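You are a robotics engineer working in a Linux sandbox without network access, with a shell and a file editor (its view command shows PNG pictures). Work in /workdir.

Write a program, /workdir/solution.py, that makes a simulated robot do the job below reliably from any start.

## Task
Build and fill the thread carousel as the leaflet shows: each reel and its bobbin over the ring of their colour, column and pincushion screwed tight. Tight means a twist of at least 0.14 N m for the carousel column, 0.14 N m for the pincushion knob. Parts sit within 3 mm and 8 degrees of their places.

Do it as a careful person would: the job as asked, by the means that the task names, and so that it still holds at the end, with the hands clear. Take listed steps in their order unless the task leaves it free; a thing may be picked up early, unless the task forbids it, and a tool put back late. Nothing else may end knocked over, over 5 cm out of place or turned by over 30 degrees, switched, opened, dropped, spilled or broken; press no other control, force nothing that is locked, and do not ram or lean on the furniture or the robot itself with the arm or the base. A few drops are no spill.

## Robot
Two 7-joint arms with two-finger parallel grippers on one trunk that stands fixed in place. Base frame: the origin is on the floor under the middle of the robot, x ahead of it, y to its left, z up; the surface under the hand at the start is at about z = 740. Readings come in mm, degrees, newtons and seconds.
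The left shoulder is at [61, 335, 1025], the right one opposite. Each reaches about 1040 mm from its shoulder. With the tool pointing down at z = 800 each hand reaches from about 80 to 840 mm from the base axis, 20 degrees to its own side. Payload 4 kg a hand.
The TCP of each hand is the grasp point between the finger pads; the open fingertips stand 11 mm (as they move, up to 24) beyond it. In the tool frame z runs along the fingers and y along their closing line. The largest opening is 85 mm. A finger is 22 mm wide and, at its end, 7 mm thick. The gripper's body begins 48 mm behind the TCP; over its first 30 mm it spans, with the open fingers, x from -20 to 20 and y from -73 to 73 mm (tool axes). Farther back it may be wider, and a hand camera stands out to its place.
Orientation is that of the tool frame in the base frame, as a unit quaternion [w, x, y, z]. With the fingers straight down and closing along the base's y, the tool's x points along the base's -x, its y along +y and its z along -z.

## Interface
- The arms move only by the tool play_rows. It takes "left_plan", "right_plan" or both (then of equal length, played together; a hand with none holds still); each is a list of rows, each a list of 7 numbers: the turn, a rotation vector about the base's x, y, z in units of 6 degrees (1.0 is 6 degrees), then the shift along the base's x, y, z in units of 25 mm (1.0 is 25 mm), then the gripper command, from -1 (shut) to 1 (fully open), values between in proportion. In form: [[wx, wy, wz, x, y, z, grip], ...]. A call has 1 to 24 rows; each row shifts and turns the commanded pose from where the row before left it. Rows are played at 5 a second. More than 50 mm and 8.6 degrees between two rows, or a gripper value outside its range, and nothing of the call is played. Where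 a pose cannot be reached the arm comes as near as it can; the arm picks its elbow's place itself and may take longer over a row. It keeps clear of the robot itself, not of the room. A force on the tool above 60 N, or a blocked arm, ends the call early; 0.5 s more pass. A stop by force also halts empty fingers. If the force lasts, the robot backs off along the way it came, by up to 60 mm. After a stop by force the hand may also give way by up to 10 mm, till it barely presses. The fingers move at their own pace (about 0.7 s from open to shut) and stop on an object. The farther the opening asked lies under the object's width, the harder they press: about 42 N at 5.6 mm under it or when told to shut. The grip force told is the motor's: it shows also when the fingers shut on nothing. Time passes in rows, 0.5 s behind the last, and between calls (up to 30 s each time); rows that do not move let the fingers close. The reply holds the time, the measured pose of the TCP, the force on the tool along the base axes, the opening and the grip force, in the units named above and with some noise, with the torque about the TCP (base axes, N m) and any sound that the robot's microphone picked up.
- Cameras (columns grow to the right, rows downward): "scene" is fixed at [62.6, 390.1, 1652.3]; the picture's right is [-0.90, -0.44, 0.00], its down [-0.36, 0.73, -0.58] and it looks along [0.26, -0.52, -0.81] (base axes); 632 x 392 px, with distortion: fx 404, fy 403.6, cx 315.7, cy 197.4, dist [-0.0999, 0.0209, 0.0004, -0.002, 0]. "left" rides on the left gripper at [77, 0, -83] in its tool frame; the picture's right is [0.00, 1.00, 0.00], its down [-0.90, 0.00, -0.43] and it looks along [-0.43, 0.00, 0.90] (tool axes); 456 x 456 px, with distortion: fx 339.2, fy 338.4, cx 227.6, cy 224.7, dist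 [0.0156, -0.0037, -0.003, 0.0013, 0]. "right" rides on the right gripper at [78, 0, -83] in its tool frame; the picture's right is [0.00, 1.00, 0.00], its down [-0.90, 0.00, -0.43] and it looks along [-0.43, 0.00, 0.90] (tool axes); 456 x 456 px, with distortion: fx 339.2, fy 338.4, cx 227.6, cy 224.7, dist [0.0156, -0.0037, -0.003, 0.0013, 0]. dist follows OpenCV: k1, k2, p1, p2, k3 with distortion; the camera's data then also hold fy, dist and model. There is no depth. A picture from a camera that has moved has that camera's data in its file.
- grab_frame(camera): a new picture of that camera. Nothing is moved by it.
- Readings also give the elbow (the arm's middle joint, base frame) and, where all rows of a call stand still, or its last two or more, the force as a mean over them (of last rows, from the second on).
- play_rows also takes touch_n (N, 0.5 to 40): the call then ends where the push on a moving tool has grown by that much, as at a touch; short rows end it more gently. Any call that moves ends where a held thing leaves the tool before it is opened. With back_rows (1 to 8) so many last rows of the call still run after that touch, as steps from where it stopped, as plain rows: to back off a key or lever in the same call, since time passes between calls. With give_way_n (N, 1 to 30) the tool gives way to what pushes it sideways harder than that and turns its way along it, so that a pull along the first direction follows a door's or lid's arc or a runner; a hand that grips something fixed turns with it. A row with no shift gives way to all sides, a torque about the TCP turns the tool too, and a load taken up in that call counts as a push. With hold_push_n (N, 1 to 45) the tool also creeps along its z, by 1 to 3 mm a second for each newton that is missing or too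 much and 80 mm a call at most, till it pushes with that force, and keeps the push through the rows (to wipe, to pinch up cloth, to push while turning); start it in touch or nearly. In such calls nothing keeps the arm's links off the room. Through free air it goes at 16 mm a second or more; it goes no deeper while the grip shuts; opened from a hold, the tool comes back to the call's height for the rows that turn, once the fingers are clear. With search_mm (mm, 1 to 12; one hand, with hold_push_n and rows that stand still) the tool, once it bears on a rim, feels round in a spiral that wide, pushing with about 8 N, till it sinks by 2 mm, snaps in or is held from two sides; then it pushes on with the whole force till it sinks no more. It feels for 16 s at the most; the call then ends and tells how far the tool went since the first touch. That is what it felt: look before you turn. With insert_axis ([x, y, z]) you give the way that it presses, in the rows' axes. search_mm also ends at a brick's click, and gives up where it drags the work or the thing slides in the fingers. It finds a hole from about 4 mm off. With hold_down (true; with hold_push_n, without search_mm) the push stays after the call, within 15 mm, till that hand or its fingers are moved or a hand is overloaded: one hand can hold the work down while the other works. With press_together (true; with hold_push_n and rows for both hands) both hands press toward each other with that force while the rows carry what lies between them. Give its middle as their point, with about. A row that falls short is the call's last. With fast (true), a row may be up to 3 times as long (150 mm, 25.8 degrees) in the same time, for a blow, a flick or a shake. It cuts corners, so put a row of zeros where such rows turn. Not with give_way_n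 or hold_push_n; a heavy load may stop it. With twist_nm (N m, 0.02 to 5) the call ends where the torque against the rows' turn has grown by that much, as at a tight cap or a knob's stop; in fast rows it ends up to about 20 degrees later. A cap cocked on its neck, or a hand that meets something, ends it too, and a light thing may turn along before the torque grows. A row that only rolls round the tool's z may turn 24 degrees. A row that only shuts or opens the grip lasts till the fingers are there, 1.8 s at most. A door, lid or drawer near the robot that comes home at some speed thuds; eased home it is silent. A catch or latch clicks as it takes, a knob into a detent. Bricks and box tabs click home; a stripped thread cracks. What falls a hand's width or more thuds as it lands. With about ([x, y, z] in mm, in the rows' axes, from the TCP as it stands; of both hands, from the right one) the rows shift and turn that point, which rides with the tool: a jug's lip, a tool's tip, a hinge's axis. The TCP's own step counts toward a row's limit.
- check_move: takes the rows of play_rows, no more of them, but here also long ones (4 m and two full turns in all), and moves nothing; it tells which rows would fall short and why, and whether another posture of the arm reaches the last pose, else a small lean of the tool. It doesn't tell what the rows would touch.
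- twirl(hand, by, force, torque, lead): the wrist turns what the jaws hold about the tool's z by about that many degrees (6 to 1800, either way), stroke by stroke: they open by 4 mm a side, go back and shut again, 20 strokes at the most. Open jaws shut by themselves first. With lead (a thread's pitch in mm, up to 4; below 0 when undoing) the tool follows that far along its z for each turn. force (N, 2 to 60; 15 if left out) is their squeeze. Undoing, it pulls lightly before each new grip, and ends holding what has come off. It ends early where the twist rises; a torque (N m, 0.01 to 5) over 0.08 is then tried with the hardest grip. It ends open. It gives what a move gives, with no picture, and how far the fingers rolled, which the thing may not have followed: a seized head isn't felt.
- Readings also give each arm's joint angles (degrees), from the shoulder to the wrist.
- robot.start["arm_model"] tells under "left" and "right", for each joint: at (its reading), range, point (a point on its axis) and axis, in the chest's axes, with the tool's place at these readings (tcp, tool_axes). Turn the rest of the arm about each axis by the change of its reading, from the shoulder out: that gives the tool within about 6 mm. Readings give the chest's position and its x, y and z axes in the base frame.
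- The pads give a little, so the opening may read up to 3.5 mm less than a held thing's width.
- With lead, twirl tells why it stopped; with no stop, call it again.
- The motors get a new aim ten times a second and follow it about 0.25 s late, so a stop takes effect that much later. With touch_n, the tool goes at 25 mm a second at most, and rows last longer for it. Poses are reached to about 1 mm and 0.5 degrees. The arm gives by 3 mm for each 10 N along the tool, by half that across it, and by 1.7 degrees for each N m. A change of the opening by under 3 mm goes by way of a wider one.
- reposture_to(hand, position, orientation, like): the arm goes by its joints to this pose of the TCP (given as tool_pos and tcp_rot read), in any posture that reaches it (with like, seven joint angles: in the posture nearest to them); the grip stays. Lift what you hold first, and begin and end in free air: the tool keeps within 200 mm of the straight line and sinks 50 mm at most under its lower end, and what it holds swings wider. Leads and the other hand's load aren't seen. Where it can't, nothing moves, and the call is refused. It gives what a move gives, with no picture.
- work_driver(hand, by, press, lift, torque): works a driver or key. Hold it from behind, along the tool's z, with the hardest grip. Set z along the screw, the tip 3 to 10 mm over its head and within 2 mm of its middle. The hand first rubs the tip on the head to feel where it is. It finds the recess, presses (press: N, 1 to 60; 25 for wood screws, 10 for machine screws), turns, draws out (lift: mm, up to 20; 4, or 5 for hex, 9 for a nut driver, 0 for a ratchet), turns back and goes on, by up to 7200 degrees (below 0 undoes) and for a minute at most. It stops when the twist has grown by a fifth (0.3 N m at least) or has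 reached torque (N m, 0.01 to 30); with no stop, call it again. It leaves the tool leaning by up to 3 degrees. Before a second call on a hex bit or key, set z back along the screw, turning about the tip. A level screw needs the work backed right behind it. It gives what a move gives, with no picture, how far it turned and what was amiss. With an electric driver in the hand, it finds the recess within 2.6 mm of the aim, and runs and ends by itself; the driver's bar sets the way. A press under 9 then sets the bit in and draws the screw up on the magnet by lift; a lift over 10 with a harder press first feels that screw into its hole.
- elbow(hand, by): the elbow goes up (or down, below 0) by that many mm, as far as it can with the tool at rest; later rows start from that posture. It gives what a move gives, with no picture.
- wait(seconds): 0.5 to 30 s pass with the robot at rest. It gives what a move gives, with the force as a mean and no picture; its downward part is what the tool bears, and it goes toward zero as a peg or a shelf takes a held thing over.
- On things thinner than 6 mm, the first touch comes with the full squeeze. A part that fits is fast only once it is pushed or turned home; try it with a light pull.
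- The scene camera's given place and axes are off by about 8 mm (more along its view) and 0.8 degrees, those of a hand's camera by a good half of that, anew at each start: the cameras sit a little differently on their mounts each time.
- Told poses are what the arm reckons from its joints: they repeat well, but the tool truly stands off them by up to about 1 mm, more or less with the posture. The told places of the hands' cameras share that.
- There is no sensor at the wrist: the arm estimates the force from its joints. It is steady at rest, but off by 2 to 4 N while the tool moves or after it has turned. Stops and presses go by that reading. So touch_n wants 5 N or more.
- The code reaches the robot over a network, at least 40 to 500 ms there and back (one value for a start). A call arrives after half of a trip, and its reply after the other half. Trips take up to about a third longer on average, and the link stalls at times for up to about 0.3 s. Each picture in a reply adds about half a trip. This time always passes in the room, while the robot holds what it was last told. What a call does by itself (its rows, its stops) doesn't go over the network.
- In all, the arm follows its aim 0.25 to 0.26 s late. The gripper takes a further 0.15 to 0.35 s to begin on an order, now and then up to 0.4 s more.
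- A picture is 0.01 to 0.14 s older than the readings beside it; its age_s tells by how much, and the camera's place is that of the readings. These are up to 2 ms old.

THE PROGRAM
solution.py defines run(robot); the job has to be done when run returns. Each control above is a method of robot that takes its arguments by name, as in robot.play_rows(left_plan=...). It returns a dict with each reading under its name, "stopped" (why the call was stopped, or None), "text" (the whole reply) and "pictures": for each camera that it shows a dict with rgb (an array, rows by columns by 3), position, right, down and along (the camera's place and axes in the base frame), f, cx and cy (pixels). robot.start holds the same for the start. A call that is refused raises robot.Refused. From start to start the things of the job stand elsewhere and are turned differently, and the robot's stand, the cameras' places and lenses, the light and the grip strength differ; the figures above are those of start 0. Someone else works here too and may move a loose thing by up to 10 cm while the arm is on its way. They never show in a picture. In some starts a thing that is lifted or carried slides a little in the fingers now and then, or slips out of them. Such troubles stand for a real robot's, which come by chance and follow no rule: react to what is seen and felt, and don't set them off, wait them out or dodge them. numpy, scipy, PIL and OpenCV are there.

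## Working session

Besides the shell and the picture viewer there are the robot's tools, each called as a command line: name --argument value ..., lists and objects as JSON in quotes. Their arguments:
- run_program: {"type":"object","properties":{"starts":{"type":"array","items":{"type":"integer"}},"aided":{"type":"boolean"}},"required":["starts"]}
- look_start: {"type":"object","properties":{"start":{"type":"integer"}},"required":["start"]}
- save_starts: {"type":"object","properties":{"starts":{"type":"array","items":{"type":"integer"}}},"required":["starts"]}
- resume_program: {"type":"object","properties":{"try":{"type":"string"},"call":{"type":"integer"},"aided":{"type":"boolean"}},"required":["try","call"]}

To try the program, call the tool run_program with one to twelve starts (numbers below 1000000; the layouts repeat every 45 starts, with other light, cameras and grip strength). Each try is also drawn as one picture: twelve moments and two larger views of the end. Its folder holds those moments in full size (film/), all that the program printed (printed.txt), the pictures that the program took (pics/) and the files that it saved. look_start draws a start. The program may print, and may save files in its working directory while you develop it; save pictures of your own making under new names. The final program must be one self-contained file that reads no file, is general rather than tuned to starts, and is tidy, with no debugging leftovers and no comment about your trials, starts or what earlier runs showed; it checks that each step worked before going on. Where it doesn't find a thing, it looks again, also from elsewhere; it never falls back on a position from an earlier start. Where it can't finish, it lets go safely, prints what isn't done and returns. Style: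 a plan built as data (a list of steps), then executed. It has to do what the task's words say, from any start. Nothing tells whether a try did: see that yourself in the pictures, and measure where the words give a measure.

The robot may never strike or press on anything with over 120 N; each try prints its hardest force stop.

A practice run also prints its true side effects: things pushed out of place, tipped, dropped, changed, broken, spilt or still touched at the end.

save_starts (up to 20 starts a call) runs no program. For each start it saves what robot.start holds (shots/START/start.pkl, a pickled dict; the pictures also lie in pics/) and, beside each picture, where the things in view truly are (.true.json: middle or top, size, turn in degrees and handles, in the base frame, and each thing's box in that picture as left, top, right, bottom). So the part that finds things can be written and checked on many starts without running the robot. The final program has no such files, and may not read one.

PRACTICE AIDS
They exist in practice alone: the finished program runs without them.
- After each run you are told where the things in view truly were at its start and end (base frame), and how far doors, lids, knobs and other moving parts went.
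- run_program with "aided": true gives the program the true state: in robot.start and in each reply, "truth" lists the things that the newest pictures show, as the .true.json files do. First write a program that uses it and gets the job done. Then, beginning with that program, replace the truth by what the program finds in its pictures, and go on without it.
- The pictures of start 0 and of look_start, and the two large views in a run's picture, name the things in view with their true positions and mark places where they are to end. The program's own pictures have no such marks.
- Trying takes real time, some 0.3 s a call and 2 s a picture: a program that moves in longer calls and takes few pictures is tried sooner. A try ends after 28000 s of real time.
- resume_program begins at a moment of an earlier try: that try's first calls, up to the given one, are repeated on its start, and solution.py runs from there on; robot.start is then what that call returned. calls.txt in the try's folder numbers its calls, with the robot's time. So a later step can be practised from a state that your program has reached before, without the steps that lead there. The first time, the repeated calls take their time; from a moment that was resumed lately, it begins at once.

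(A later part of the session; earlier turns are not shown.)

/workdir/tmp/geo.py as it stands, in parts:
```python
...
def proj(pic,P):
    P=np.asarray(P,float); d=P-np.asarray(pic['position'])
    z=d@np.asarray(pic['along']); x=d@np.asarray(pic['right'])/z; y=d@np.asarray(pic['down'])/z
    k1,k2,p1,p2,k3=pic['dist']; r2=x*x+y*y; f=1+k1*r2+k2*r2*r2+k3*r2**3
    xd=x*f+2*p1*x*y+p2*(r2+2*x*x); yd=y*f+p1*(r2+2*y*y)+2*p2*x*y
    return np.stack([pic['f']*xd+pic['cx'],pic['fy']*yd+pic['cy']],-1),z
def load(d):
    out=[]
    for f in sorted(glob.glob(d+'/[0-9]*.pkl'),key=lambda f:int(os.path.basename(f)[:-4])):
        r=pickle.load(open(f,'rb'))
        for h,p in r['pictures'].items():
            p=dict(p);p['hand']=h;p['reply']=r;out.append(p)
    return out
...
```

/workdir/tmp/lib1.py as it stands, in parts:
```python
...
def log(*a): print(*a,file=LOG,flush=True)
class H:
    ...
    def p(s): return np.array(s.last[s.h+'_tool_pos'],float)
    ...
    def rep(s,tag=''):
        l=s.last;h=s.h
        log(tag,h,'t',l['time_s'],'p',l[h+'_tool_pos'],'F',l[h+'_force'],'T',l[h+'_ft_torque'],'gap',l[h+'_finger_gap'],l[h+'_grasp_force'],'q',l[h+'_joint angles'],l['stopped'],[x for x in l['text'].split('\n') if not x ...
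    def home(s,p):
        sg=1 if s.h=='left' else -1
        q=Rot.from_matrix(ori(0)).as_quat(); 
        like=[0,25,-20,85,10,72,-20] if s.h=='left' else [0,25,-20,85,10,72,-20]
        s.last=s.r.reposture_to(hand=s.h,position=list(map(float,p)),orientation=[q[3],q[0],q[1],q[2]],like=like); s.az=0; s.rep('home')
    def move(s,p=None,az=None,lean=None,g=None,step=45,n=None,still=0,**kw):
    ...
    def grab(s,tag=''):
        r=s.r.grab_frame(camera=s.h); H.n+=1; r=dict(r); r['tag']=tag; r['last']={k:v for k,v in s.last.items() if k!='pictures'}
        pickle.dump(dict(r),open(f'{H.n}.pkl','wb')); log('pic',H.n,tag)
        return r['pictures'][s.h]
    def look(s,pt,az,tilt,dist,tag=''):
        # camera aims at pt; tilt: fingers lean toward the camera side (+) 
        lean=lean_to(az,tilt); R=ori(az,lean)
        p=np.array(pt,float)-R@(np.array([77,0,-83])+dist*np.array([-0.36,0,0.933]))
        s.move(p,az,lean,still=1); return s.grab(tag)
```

View /workdir/tmp/a.png

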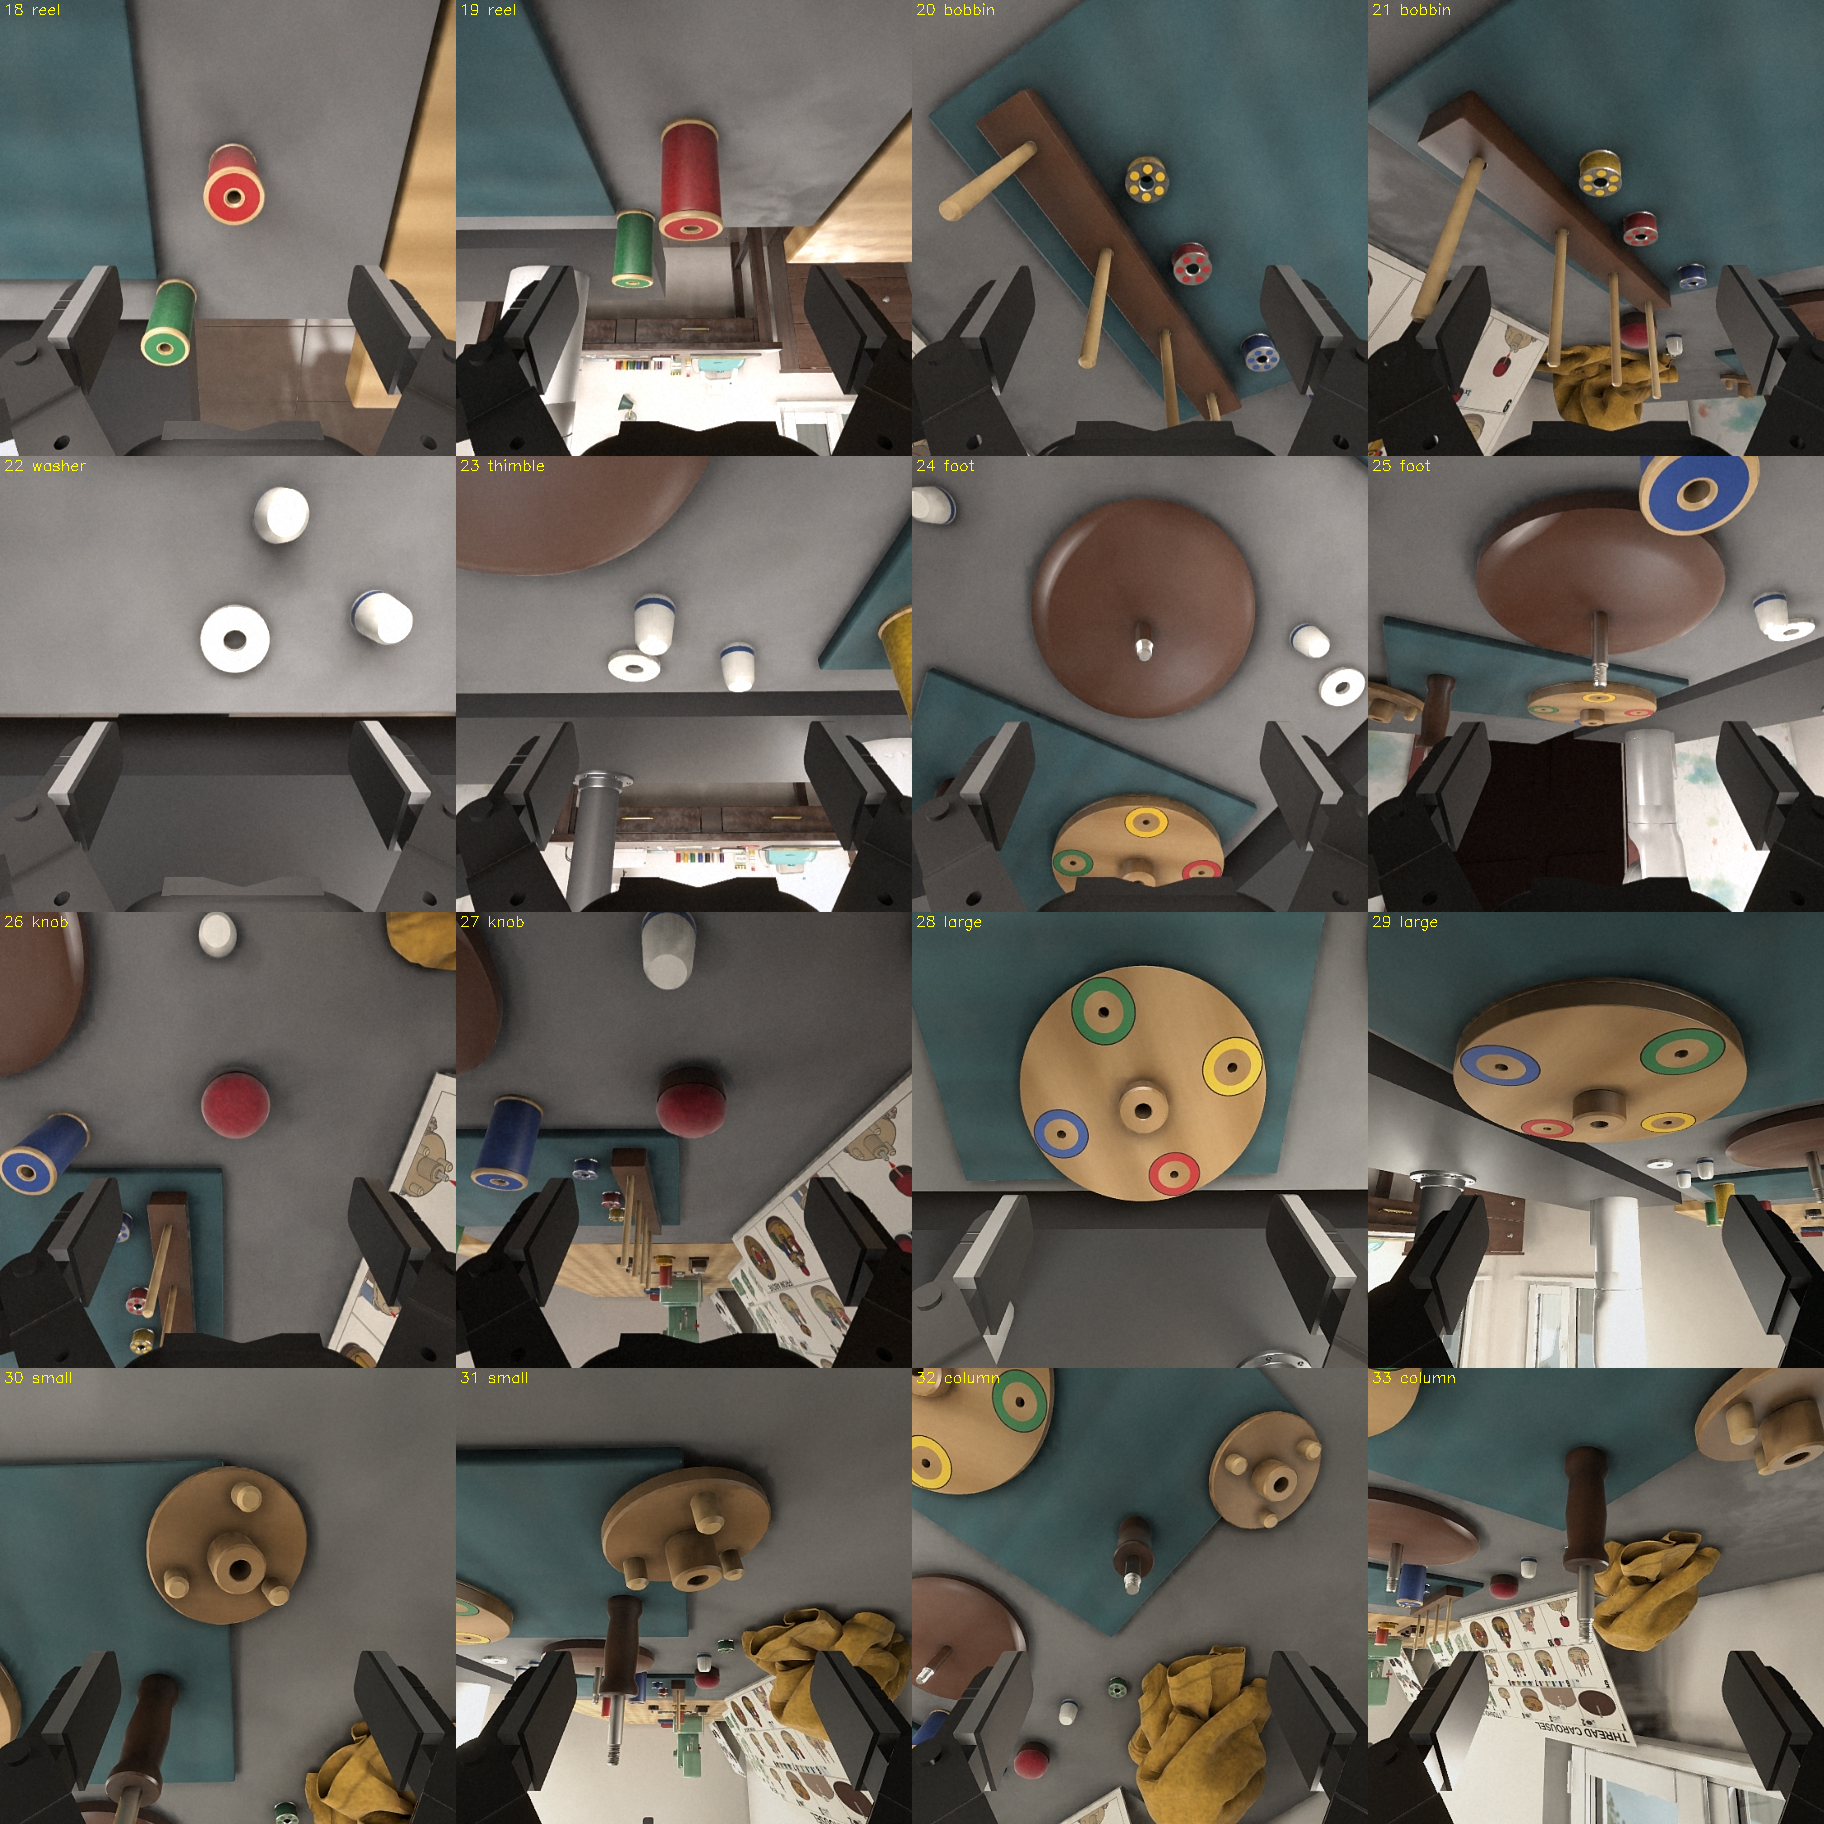

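```bash
cd /workdir; cat > tmp/cal.py <<'E'
import sys; sys.path.insert(0,'/workdir/tmp')
from geo import *
from scipy.spatial.transform import Rotation as Rot
from scipy.optimize import least_squares
import itertools,time
def K(p): return np.array([[p['f'],0,p['cx']],[0,p['fy'],p['cy']],[0,0,1]])
def axes(p):
    A=np.stack([p['right'],p['down'],p['along']],1); u,_,v=np.linalg.svd(A); return u@v
def norm_pts(p,uv):
    n=cv2.undistortPoints(np.asarray(uv,float).reshape(-1,1,2),K(p),np.asarray(p['dist'])).reshape(-1,2)
    n=np.c_[n,np.ones(len(n))]; return n/np.linalg.norm(n,axis=1,keepdims=True)
def mask():
    m=np.full((456,456),255,np.uint8)
    cv2.fillPoly(m,[np.array([[0,300],[70,245],[140,245],[140,400],[330,400],[330,245],[400,245],[456,290],[456,456],[0,456]])],0); return m
def matches_sift(pics):
    sift=cv2.SIFT_create(1500,contrastThreshold=0.015,enable_precise_upscale=True)
    F=[sift.detectAndCompute(cv2.cvtColor(p['rgb'],cv2.COLOR_RGB2GRAY),mask()) for p in pics]
    M=[]
    for i,j in itertools.combinations(range(len(pics)),2):
        m=[a for a,b in cv2.BFMatcher().knnMatch(F[i][1],F[j][1],k=2) if a.distance<0.75*b.distance]
        if m: M.append((i,j,norm_pts(pics[i],[F[i][0][a.queryIdx].pt for a in m]),norm_pts(pics[j],[F[j][0][a.trainIdx].pt for a in m])))
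    return M
def solve(pics,M,sp=0.3,sr=0.03,verbose=True):
    A=np.array([axes(p) for p in pics]); C=np.array([p['position'] for p in pics]); n=len(pics)
    I=np.concatenate([[m[0]]*len(m[2]) for m in M]); J=np.concatenate([[m[1]]*len(m[2]) for m in M])
    a=np.concatenate([m[2] for m in M]); b=np.concatenate([m[3] for m in M])
    def epi(x):
        d=x[:6]+x[6:].reshape(n,6)
        R=A@Rot.from_rotvec(d[:,3:],degrees=True).as_matrix(); c=C+np.einsum('nij,nj->ni',A,d[:,:3])
        ra=np.einsum('nij,nj->ni',R[I],a); rb=np.einsum('nij,nj->ni',R[J],b); t=c[J]-c[I]
        na=np.cross(t,ra); nb=np.cross(t,rb)
        return 339*np.sum(na*rb,1)/np.sqrt((na**2).sum(1)+(nb**2).sum(1))
    sig=np.r_[[4]*3,[.5]*3,np.tile([sp]*3+[sr]*3,n)]
    x=np.zeros(6+6*n); keep=np.abs(epi(x))<15
    for s in (3,1,.5,.3,.3):
        w=keep/(1+(epi(x)/s)**2)
        x=least_squares(lambda x:np.r_[np.sqrt(w)*epi(x)/0.5,x/sig],x).x
    r=least_squares(lambda x:np.r_[np.sqrt(w)*epi(x)/0.5,x/sig],x)
    cov=np.linalg.inv(r.jac.T@r.jac); e=epi(x)
    if verbose: print(len(e),(abs(e)<.6).sum(),'med',np.median(abs(e[abs(e)<1.5])).round(3),x[:6].round(2),'sd',np.sqrt(np.diag(cov))[:6].round(2))
    return x
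if __name__=='__main__':
    np.set_printoptions(suppress=True,linewidth=150)
    P=load(sys.argv[1])
    for pics in (P[:9],P[9:18]):
        t=time.time();M=matches_sift(pics); print([len(m[2]) for m in M])
        x=solve(pics,M); print(x[6:].reshape(-1,6).round(2)); solve(pics,M,.01,.001); solve(pics,M,1,.2)
        for sub in ([0,1,2,3,4],[0,1,2,3,4,5],[0,2,4,5,6],[0,5,6,7,8]):
            pp=[pics[i] for i in sub]; print(sub,end=' ');solve(pp,matches_sift(pp))
        print(time.time()-t)
E
python3 tmp/cal.py runs/008_start0
```

```text
[94, 57, 91, 57, 37, 91, 47, 39, 89, 82, 53, 33, 71, 50, 39, 76, 100, 33, 125, 106, 44, 111, 46, 89, 49, 74, 53, 117, 46, 90, 51, 36, 50, 83, 62, 41]
2412 1214 med 0.185 [-1.8   5.99 -7.62 -0.43 -0.17  0.21] sd [0.3  0.35 0.98 0.04 0.07 0.12]
[[-0.23 -0.09  0.06  0.   -0.01 -0.  ]
 [ 0.05  0.11 -0.05 -0.    0.01 -0.  ]
 [ 0.07  0.07 -0.05 -0.01  0.   -0.  ]
 [-0.09 -0.2   0.05  0.    0.   -0.  ]
 [ 0.12 -0.15  0.09  0.02  0.01  0.  ]
 [ 0.15  0.29  0.08 -0.01  0.01  0.01]
 [ 0.14  0.07 -0.15 -0.01  0.    0.02]
 [-0.25 -0.04 -0.2   0.01 -0.02 -0.01]
 [ 0.01 -0.02  0.13 -0.   -0.01 -0.01]]
2412 1170 med 0.242 [-1.69  5.99 -8.69 -0.46 -0.21  0.29] sd [0.19 0.17 0.25 0.03 0.04 0.06]
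2412 1232 med 0.177 [-1.46  5.35 -0.34 -0.24 -0.11 -0.18] sd [0.55 0.83 2.23 0.09 0.14 0.22]
[0, 1, 2, 3, 4] 810 442 med 0.21 [-1.05  0.19  0.04 -0.41 -0.26 -0.07] sd [0.71 3.89 3.98 0.08 0.22 0.44]
[0, 1, 2, 3, 4, 5] 1012 503 med 0.215 [-0.26  1.68  0.68 -0.39 -0.51  0.48] sd [0.37 1.79 3.61 0.07 0.1  0.2 ]
[0, 2, 4, 5, 6] 721 363 med 0.171 [-1.95  5.56 -6.2  -0.45 -0.13  0.34] sd [0.45 0.49 1.32 0.06 0.1  0.18]
[0, 5, 6, 7, 8] 537 204 med 0.19 [-2.73  7.38 -5.98 -0.17 -0.03  0.29] sd [0.79 0.8  1.32 0.14 0.16 0.16]
5.471335411071777
[29, 10, 35, 12, 19, 30, 5, 8, 22, 14, 17, 16, 25, 14, 8, 16, 32, 10, 34, 13, 14, 40, 24, 39, 8, 29, 26, 38, 8, 35, 10, 9, 13, 5, 14, 11]
692 274 med 0.252 [-3.23  0.62 -3.03 -0.42  0.06  0.16] sd [0.48 0.6  1.06 0.09 0.11 0.16]
[[ 0.07  0.2   0.11 -0.01  0.   -0.01]
 [-0.06 -0.06  0.05  0.   -0.   -0.  ]
 [ 0.   -0.16  0.01  0.01 -0.    0.01]
 [ 0.1   0.01 -0.04 -0.01  0.    0.01]
 [-0.16  0.13 -0.08 -0.   -0.01 -0.01]
 [-0.09 -0.09 -0.01  0.01 -0.   -0.  ]
 [-0.16 -0.03  0.05  0.   -0.01  0.01]
 [ 0.05  0.01  0.   -0.    0.   -0.  ]
 [ 0.24 -0.01 -0.12  0.    0.02  0.  ]]
692 265 med 0.306 [-2.87  0.89 -3.91 -0.39 -0.03  0.28] sd [0.37 0.51 0.47 0.09 0.07 0.09]
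692 275 med 0.221 [-2.9   0.35  0.18 -0.33  0.04  0.14] sd [0.73 1.   2.58 0.13 0.17 0.3 ]
[0, 1, 2, 3, 4] 227 73 med 0.253 [-2.59  0.61  0.06 -0.59 -0.03  0.05] sd [0.82 3.91 3.99 0.15 0.23 0.45]
[0, 1, 2, 3, 4, 5] 322 102 med 0.304 [-3.21 -0.36 -0.24 -0.36  0.09 -0.06] sd [0.6  1.87 3.62 0.14 0.14 0.22]
[0, 2, 4, 5, 6] 221 107 med 0.279 [-3.93  0.11 -2.03 -0.46  0.18  0.06] sd [0.85 0.79 1.39 0.13 0.16 0.23]
[0, 5, 6, 7, 8] 124 44 med 0.237 [-2.74 -0.32 -1.14 -0.45  0.12  0.2 ] sd [1.15 1.58 1.65 0.25 0.2  0.24]
2.811021089553833
```

```bash
cd /workdir; python3 - <<'E'
import sys; sys.path.insert(0,'/workdir/tmp')
from geo import *
ims=[]
for s,h in ((45,'left'),(54,'right')):
    P=[p for p in load(f'runs/006_start{s}') if p['hand']==h]
    G=0
    for p in P:
        f=np.log(p['rgb'].astype('f')+12)
        gx=cv2.Scharr(f,-1,1,0)/32; gy=cv2.Scharr(f,-1,0,1)/32
        G=G+np.minimum(np.sqrt((gx**2+gy**2).mean(2)),0.15)
    G=np.clip(G/len(P)/0.15*255,0,255).astype('u1')
    m=np.mean([p['rgb'] for p in P],0)[:,:,::-1]; m=(np.clip(m/170,0,1)**0.8*255).astype('u1')
    ims.append(np.hstack([cv2.resize(x[240:],None,fx=2,fy=2,interpolation=cv2.INTER_CUBIC) for x in (m,cv2.cvtColor(G,cv2.COLOR_GRAY2BGR))]))
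P=load('runs/008_start0')
ims.append(np.hstack([cv2.resize(P[i]['rgb'][240:,:,::-1],None,fx=2,fy=2,interpolation=cv2.INTER_CUBIC) for i in (36,38)]))
cv2.imwrite('tmp/a.png',np.vstack(ims))
E
```

```text
(no output)
```

View /workdir/tmp/a.png

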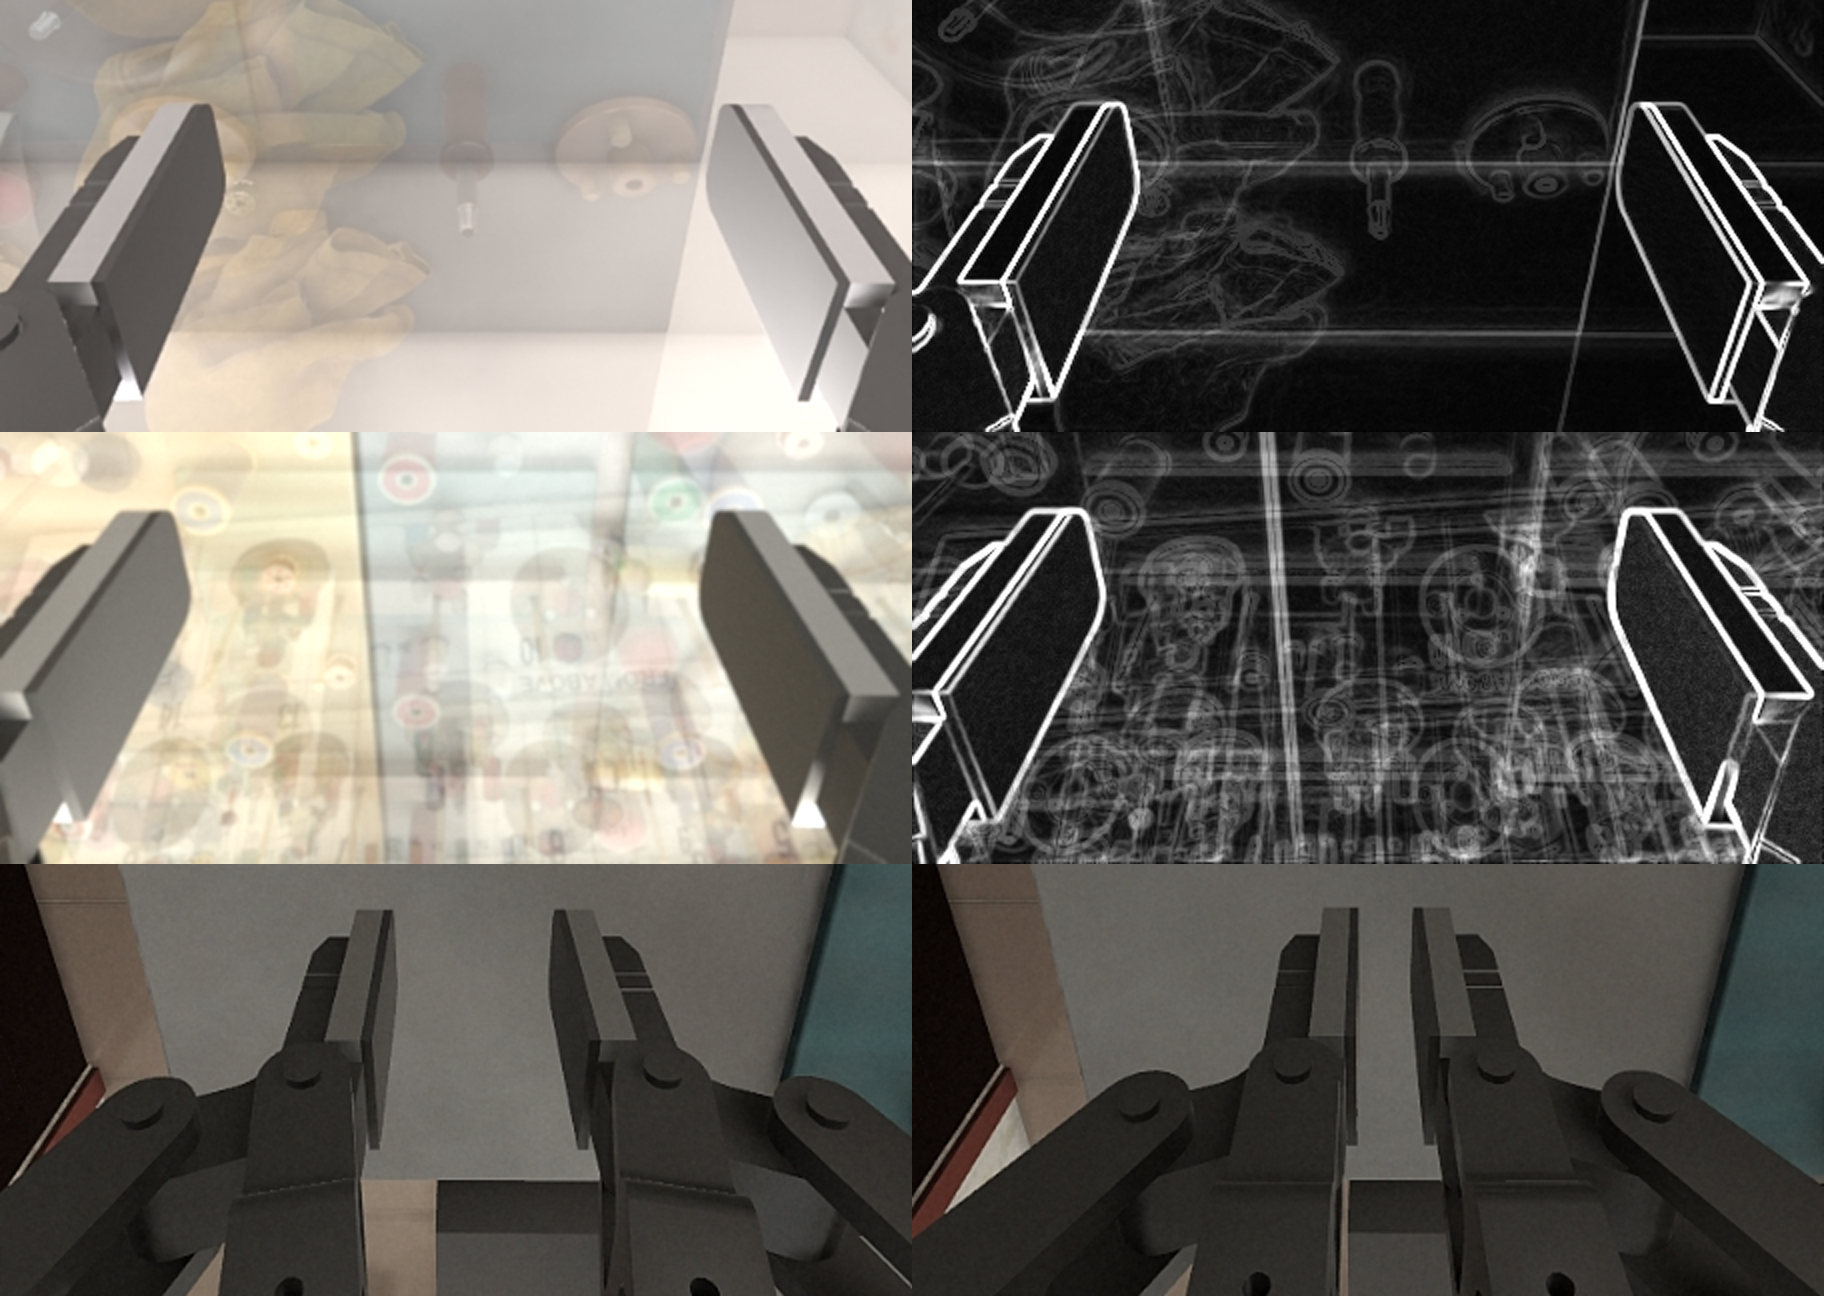

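```bash
cd /workdir; cat > tmp/pad.py <<'E'
import sys; sys.path.insert(0,'/workdir/tmp')
from geo import *
from scipy.spatial.transform import Rotation as Rot
from scipy.optimize import least_squares
np.set_printoptions(suppress=True,linewidth=170,precision=2)
def R_of(q): return Rot.from_quat([q[1],q[2],q[3],q[0]]).as_matrix()
C0=np.array([77.4,0,-83.]); A0=np.array([[0,1,0],[-0.9025,0,-0.4307],[-0.4307,0,0.9025]]).T
def cam(p,x):
    A=A0@Rot.from_rotvec(x[3:6],degrees=True).as_matrix()
    q=dict(p); q['position']=C0+A0@x[:3]; q['right'],q['down'],q['along']=A.T; return q
def lines(g):
    w,yi,yo,zt,zb,wb=g
    L=[]
    for s in (1,-1):
        L+=[((w,s*yo,zt-3),(w,s*yo,zb+3)),((w,s*(yi+1.5),zt),(w,s*(yo-1),zt)),((w-3,s*yi,zt),(-wb+3,s*yi,zt)),((-wb,s*yi,zt-3),(-wb,s*yi,zb+3)),((w-2,s*yi,zb),(-wb+2,s*yi,zb)),((w,s*(yi+2),zb),(w,s*(yo-1),zb))]
    return np.array(L,float)
def field(pics):
    J=0
    for p in pics:
        f=p['rgb'].astype('f')
        gx=cv2.Scharr(f,-1,1,0)/32; gy=cv2.Scharr(f,-1,0,1)/32
        a,b,c=(gx*gx).sum(2),(gy*gy).sum(2),(gx*gy).sum(2)
        J=J+np.dstack([a-b,2*c])/(a+b+60)[...,None]
    return J/len(pics)
def pts(p,x,g,n=12):
    L=lines(g); t=np.linspace(0,1,n)[None,:,None]
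    P=L[:,:1]*(1-t)+L[:,1:]*t; q=cam(p,x); uv,_=proj(q,P); u2,_=proj(q,P+0.01*(L[:,1:]-L[:,:1]))
    d=u2-uv; d/=np.linalg.norm(d,axis=-1,keepdims=True)
    return uv.reshape(-1,2),np.stack([-d[...,1],d[...,0]],-1).reshape(-1,2)
def samp(im,uv): return cv2.remap(im,uv[...,0].astype('f'),uv[...,1].astype('f'),cv2.INTER_LINEAR,borderMode=cv2.BORDER_CONSTANT)
def coarse(pics,g):
    J=cv2.GaussianBlur(field(pics),(0,0),1.2); best=(-1,)
    S=np.stack(np.meshgrid(np.arange(-44,45,2),np.arange(-44,45,2)),-1).reshape(-1,1,2)
    for dz in np.arange(-12,13,1.5):
      for dx in (-8,-4,0,4,8):
        x=np.array([dx,0,dz,0,0,0.]); uv,n=pts(pics[0],x,g,5)
        sc=(samp(J,uv+S)*np.c_[n[:,0]**2-n[:,1]**2,2*n[:,0]*n[:,1]]).sum((1,2))/len(uv)
        k=sc.argmax()
        if sc[k]>best[0]: best=(sc[k],x,S[k,0],uv)
    _,x,s,uv=best
    return least_squares(lambda x:np.r_[(pts(pics[0],x,g,5)[0]-uv-s).ravel(),x[3:]*20],x).x,best[0]
def measure(pics,uv,n,k):
    o=np.arange(-k-1,k+1.01,0.25); t=np.c_[-n[:,1],n[:,0]]; G=0
    for p in pics:
        f=p['rgb'].astype('f')
        prof=np.mean([samp(f,(uv+a*t)[:,None]+o[None,:,None]*n[:,None]) for a in (-1.5,0,1.5)],0)
        d=np.linalg.norm(prof[:,6:]-prof[:,:-6],axis=-1)/1.5; G=G+d/np.maximum(d.max(1,keepdims=True),12)
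    G=G/len(pics); o=o[3:-3]; i=G[:,1:-1].argmax(1)+1; r=np.arange(len(i))
    W=np.clip(G-0.6*G[r,i][:,None],0,None)*(abs(o[None]-o[i][:,None])<1.8)
    return (W*o).sum(1)/(W.sum(1)+1e-9),G[r,i]*(G[r,i]>=G[r,i-1])*(G[r,i]>=G[r,i+1])
G0=np.array([11,42.65,50.1,11,-26.5,11])
def calib(pics,g=G0,x=None):
    sc=0
    if x is None: x,sc=coarse(pics,g)
    for k in (4,3,2,2):
        uv,n=pts(pics[0],x,g); d,w=measure(pics,uv,n,k); tgt=uv+d[:,None]*n
        f=lambda x:np.r_[w*((pts(pics[0],x,g)[0]-tgt)*n).sum(1),x[3:]*0.5]
        x=least_squares(f,x,loss='cauchy',f_scale=0.15*k).x
    return x,sc,((pts(pics[0],x,g)[0]-tgt)*n).sum(1),w,tgt,n
if __name__=='__main__':
    sets=[(s,h,[p for p in load(f'runs/006_start{s}') if p['hand']==h]) for s in range(45,57) for h in ('left','right')]
    P=load('runs/008_start0'); sets+=[(0,'right',P[:9]),(0,'left',P[9:18])]
    for s,h,pics in sets:
        x,sc,r,w,_,_=calib(pics); print(s,h,round(sc,2),x,np.median(r.reshape(12,-1),1))
    p=P[0]; l=p['reply']['last']; R=R_of(l['right_tcp_rot']); print(R.T@(p['position']-l['right_tool_pos']),R.T@p['along'],R.T@p['right'])
    for h,pp in(('right',P[:9]),('left',P[9:18])):
        print(np.mean([R_of(p['reply']['last'][h+'_tcp_rot']).T@(p['position']-p['reply']['last'][h+'_tool_pos']) for p in pp],0),np.mean([R_of(p['reply']['last'][h+'_tcp_rot']).T@p['along'] for p in pp],0)*100)
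E
python3 tmp/pad.py
```

```text
45 left 0.36 [-1.65 -1.42  0.71 -0.39  0.01 -0.06] [-2.12  0.76  0.08 -0.01 -0.01  0.01  2.13 -0.17 -0.11 -0.04  0.1   0.02]
45 right 0.36 [-6.92 -1.26 -5.4   0.49  0.56 -0.84] [ 1.84 -0.1   0.07  1.92 -0.07  0.03  1.11 -0.61 -0.24 -0.09 -0.16 -0.02]
46 left 0.32 [ 2.68  4.92 -9.07  3.06 -0.56  0.28] [ 0.76 -0.16 -0.01  1.92 -0.26  0.   -0.91  0.05 -0.04 -2.01  0.46 -0.03]
46 right 0.37 [ 0.83  0.76  5.47 -0.49 -0.14  0.08] [-2.12 -0.01  0.04  0.03 -0.05 -0.    2.13 -1.07 -0.06 -0.    0.02 -0.02]
47 left 0.31 [ 3.06 -0.54 -0.74  1.09 -0.23 -0.31] [ 0.04 -1.08 -0.55 -0.32 -0.49  1.35 -0.65  0.    1.97  0.43 -0.07  0.01]
47 right 0.31 [ 1.58  3.69 -3.54  1.32 -1.15  0.72] [-1.33  0.06 -2.12  0.35  0.21  0.24  0.82 -0.05  0.77 -1.66 -0.01 -0.07]
48 left 0.26 [ 6.87 -0.18 -1.92  1.4  -0.77  0.5 ] [-0.45 -2.15  0.13  0.56 -0.04  0.02 -2.14 -0.02 -0.09  0.14 -0.03 -0.1 ]
48 right 0.28 [ 3.45 -2.23  5.28 -0.06  0.39 -0.81] [ 1.61 -0.08 -0.01  1.82 -0.16  0.06  1.   -0.56 -0.28 -0.06 -0.25  0.04]
49 left 0.32 [ -4.2    1.11 -11.26   1.18   0.86  -0.89] [ 1.88 -0.08  0.05  2.18 -0.05 -0.73  0.71  1.99 -0.3  -0.35  0.42 -0.01]
49 right 0.32 [ 3.15  2.53 -6.71  3.38  0.12 -0.87] [ 1.06  0.03 -0.09  2.02  0.03 -0.04 -1.07  0.12 -0.1  -1.97  0.78 -0.05]
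50 left 0.29 [-1.89  1.63  6.51  1.1   1.78 -0.35] [-0.7   0.01 -1.42  1.25  0.11 -0.11  0.1  -0.    2.17 -1.62 -1.24  0.  ]
50 right 0.33 [-6.26  4.98  2.57  1.14  1.01 -1.01] [-0.47 -0.07 -1.96  1.14  0.04  0.05  0.01  2.22  0.04 -1.57  0.28 -1.78]
51 left 0.28 [-1.55  1.56 -3.02 -0.74 -0.75  0.54] [ 0.01 -0.06 -2.16  1.25 -0.09  0.12  0.03 -0.11  1.45 -1.77 -0.4   0.73]
51 right 0.32 [ 0.83 -1.8   1.45  0.92 -0.07 -0.59] [-0.46 -1.93  0.15  1.35  0.07  0.04  0.42  2.08 -0.14 -1.32  0.07 -0.04]
52 left 0.29 [ 6.98 -1.78  2.25  3.15 -2.47  0.72] [-0.06  0.4  -2.15  0.96 -0.1   0.01 -0.17 -0.22 -0.06 -1.4  -0.05  0.  ]
52 right 0.31 [ 4.35  2.93  7.86  0.17 -1.14  0.41] [ 0.02 -1.74  0.08  1.59 -0.84 -0.38  0.16 -0.01  2.15 -1.56 -0.1   0.05]
53 left 0.19 [-1.49 -4.3  14.09 -1.9   1.68 -0.68] [-0.05 -0.23 -2.12  1.   -0.34 -0.13  1.72 -0.13  0.04  1.07  0.06  2.21]
53 right 0.31 [-1.2  -2.56  3.04  1.11 -0.19  0.38] [-0.48 -2.13  0.15  1.33  0.12 -0.    0.69  2.06 -0.15 -1.28  0.01 -0.05]
54 left 0.32 [ 5.89  1.6  -6.95  1.13 -1.02  0.2 ] [-0.01 -0.51 -0.2   0.66  0.07  0.85 -1.19  0.12  1.56 -0.09 -0.03  0.04]
54 right 0.37 [-0.68  0.97  7.4  -0.78  1.02 -0.09] [-0.12 -0.   -1.89  1.03 -0.28  0.98 -0.34 -0.09 -0.04 -0.16  0.03  0.  ]
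55 left 0.29 [-0.14  3.39  5.39  0.48  1.05 -0.03] [-0.28 -0.01 -1.28  1.55  0.03  0.05  0.05  0.04  2.34 -1.61  0.36 -0.2 ]
55 right 0.31 [-1.73  3.84  1.51  1.24 -0.    0.05] [-0.37  0.1  -2.13  1.4   0.21  0.47  0.58 -0.    1.67 -1.37 -0.46 -0.12]
56 left 0.28 [  4.92   0.64 -10.64   1.44  -0.52   0.16] [ 0.05 -0.02 -1.72  1.4  -1.63 -0.05  0.73  0.04  1.49 -1.07 -0.03 -0.23]
56 right 0.33 [ 2.65 -2.    4.85  0.81  0.06  0.22] [-1.62  0.49  0.04  0.57 -0.04 -0.03  1.16  0.19 -0.22 -0.93  0.09 -0.14]
0 right 0.33 [-1.91  6.98 -8.7   0.68 -0.19  0.93] [-0.59 -2.35  0.1   0.48 -0.07  0.02 -1.4   0.    0.03 -2.23  0.01  0.87]
0 left 0.33 [-5.03  1.71 -3.06  1.03  0.64 -0.04] [-0.63 -0.01 -2.05  1.06 -0.07  0.11 -0.15  0.08  1.43 -1.83  2.09 -0.53]
[ 77.13  -0.15 -83.75] [-0.43  0.    0.9 ] [ 0.  1. -0.]
[ 77.38  -0.01 -83.05] [-42.92   0.03  90.32]
[ 76.58  -0.16 -83.31] [-42.96   0.03  90.3 ]
```

```bash
cd /workdir; python3 - <<'E'
import sys; sys.path.insert(0,'/workdir/tmp')
from pad import *
P=load('runs/008_start0')
for p in P[:12]+P[34:]:
    l=p['reply']['last'];h=p['hand']; R=R_of(l[h+'_tcp_rot']); print(h,R.T@(p['position']-l[h+'_tool_pos']),R.T@p['along']*100,p['age_s'])
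for s in range(4):
    st=pickle.load(open(f'shots/{s}/start.pkl','rb'))
    for h in('left','right'):
        R=R_of(st[h+'_tcp_rot']);p=st['pictures'][h]; print(s,h,R.T@(p['position']-st[h+'_tool_pos']),R.T@p['along']*100,R.T@p['right']*100)
x=np.array([-1.8,5.99,-7.62,-0.43,-0.17,0.21])
ims=[]
for i in (22,18):
    p=P[i]; im=cv2.resize(p['rgb'][:,:,::-1],None,fx=4,fy=4,interpolation=cv2.INTER_CUBIC)
    im=(255*(im/255)**0.7).astype('u1')
    uv,n=pts(p,x,G0,8)
    for u in uv: cv2.circle(im,tuple(np.round((u+.5)*4-.5).astype(int)),1,(0,0,255),-1)
    ims.append(im[1020:1640])
cv2.imwrite('tmp/a.png',np.vstack(ims))
E
```

```text
right [ 77.13  -0.15 -83.75] [-42.72   0.11  90.43] 0.1
right [ 77.3   -0.19 -82.89] [-42.89  -0.24  90.34] 0.084
right [ 77.21   0.02 -83.05] [-43.1   -0.12  90.24] 0.087
right [ 77.54  -0.13 -82.97] [-42.97   0.29  90.29] 0.093
right [ 77.38   0.15 -83.03] [-43.11   0.05  90.24] 0.087
right [ 77.82  -0.23 -83.01] [-42.85   0.15  90.36] 0.107
right [ 77.42   0.29 -83.13] [-42.75  -0.02  90.4 ] 0.09
right [ 77.29   0.18 -82.57] [-42.98  -0.07  90.29] 0.09
right [ 77.33  -0.06 -83.03] [-42.92   0.15  90.31] 0.094
left [ 75.7   -0.43 -83.25] [-42.85   0.06  90.35] 0.098
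left [ 76.02   1.19 -83.61] [-42.83  -0.21  90.37] 0.115
left [ 77.22   0.91 -83.5 ] [-43.11  -0.07  90.24] 0.109
left [ 75.8    0.02 -83.15] [-43.    -0.01  90.28] 0.102
left [ 75.8    0.02 -83.05] [-43.    -0.01  90.28] 0.091
left [ 75.8    0.02 -83.05] [-43.    -0.01  90.28] 0.103
left [ 75.8    0.02 -83.05] [-43.    -0.01  90.28] 0.104
left [ 75.8    0.02 -83.05] [-43.    -0.01  90.28] 0.093
left [ 75.8    0.02 -83.05] [-43.    -0.01  90.28] 0.105
left [ 75.8    0.02 -83.05] [-43.    -0.01  90.28] 0.085
0 left [ 77.73   0.22 -83.36] [-43.12  -0.05  90.23] [ -0.07 100.     0.01]
0 right [ 77.6  -0.3 -82.9] [-43.27   0.05  90.15] [ -0.1 100.   -0.1]
1 left [ 77.4   1.5 -83.4] [-43.1    0.11  90.23] [ -0.12 100.    -0.17]
1 right [ 76.8   -0.03 -83.4 ] [-43.11  -0.07  90.22] [ -0.19 100.    -0.01]
2 left [ 75.63   0.49 -83.25] [-42.85   0.12  90.36] [ -0.11 100.    -0.2 ]
2 right [ 76.73  -0.2  -83.25] [-42.91   0.18  90.33] [  0.04 100.    -0.18]
3 left [ 77.53  -1.2  -83.16] [-42.98   0.02  90.3 ] [  0.12 100.     0.04]
3 right [ 77.23  -0.03 -83.45] [-42.94   0.03  90.32] [  0.12 100.     0.03]
```

View /workdir/tmp/a.png

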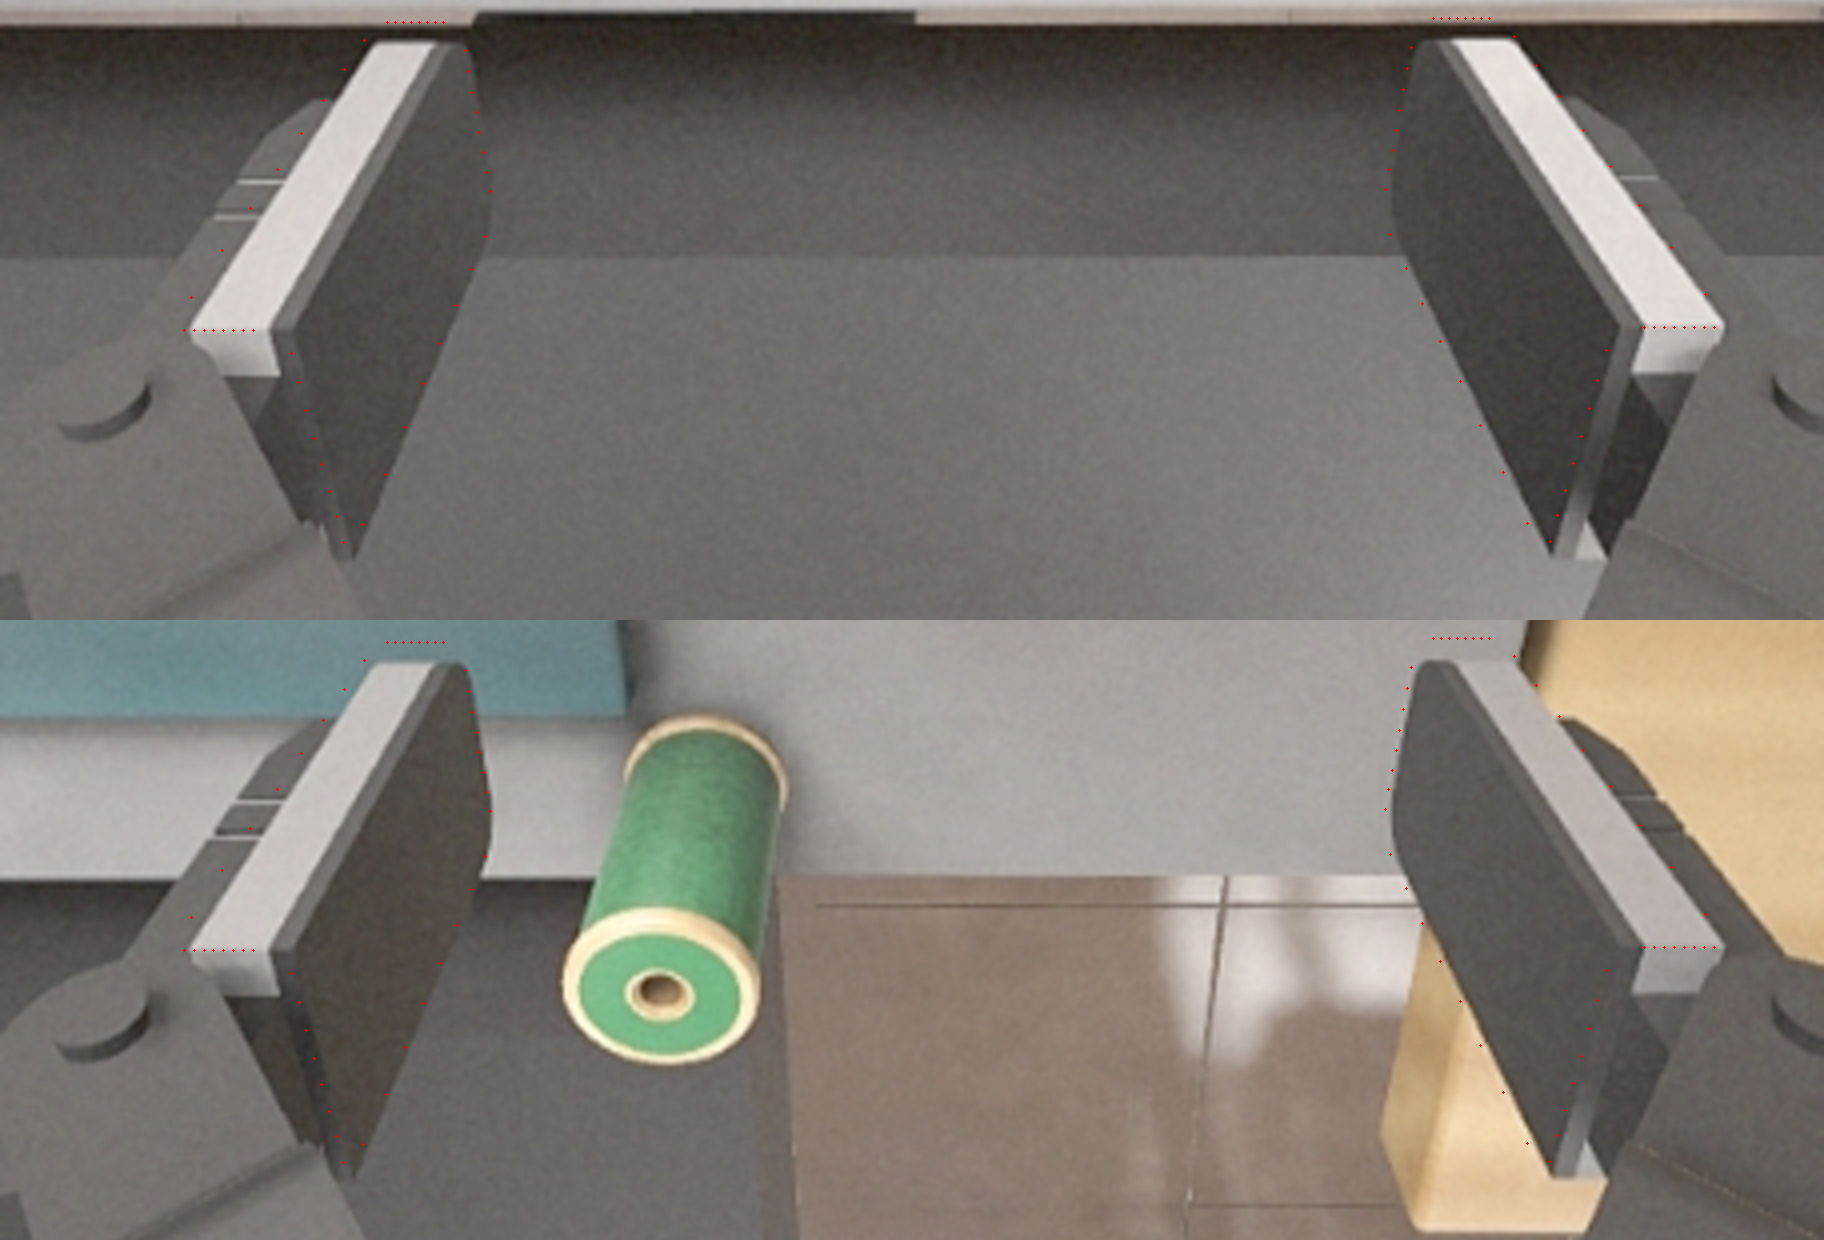

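```bash
cd /workdir; cat > tmp/e4.py <<'E'
def run(robot):
    T=[t for t in robot.start['truth'] if 'large' in t['name']][0]['centre']
    L=H(robot,'left');R=H(robot,'right')
    R.home([450,-300,1000]);L.home([450,300,1000])
    L.move([450,550,1000])
    for hand in (R,L):
        a0=60 if hand is R else -30
        for az in (0,-120,120,-60,60):
            hand.move([T[0],T[1],930],a0+az,(0,0),still=1);hand.grab('cal')
        hand.move([T[0]+30,T[1]-60,990],a0,(0,0),still=1);hand.grab('cal')
        hand.move([T[0]-50,T[1]+40,960],a0,(0,0),still=1);hand.grab('cal')
        hand.look([T[0],T[1],765],a0,20,240,'cal')
        hand.look([T[0],T[1],765],a0,-20,240,'cal')
        hand.move([T[0],T[1],880],a0,(0,0),still=1);hand.grab('cal')
        if hand is R: hand.move([450,-300,1000],0,(0,0))
    for d in ([0,0,0],[0,0,0],[.5,0,0],[.5,0,0],[0,.5,0],[0,.5,0],[0,0,20],[0,0,-20],[0,0,20],[0,0,-20],[20,0,0],[-20,0,0]):
        L.last=robot.play_rows(left_plan=[[0,0,0,*[x/25 for x in d],1]]); L.rep(str(d)); L.grab('small')
    L.last=robot.wait(seconds=2); L.rep('wait'); L.grab('small')
E
cat tmp/lib1.py tmp/e4.py > solution.py
```

```text
(no output)
```

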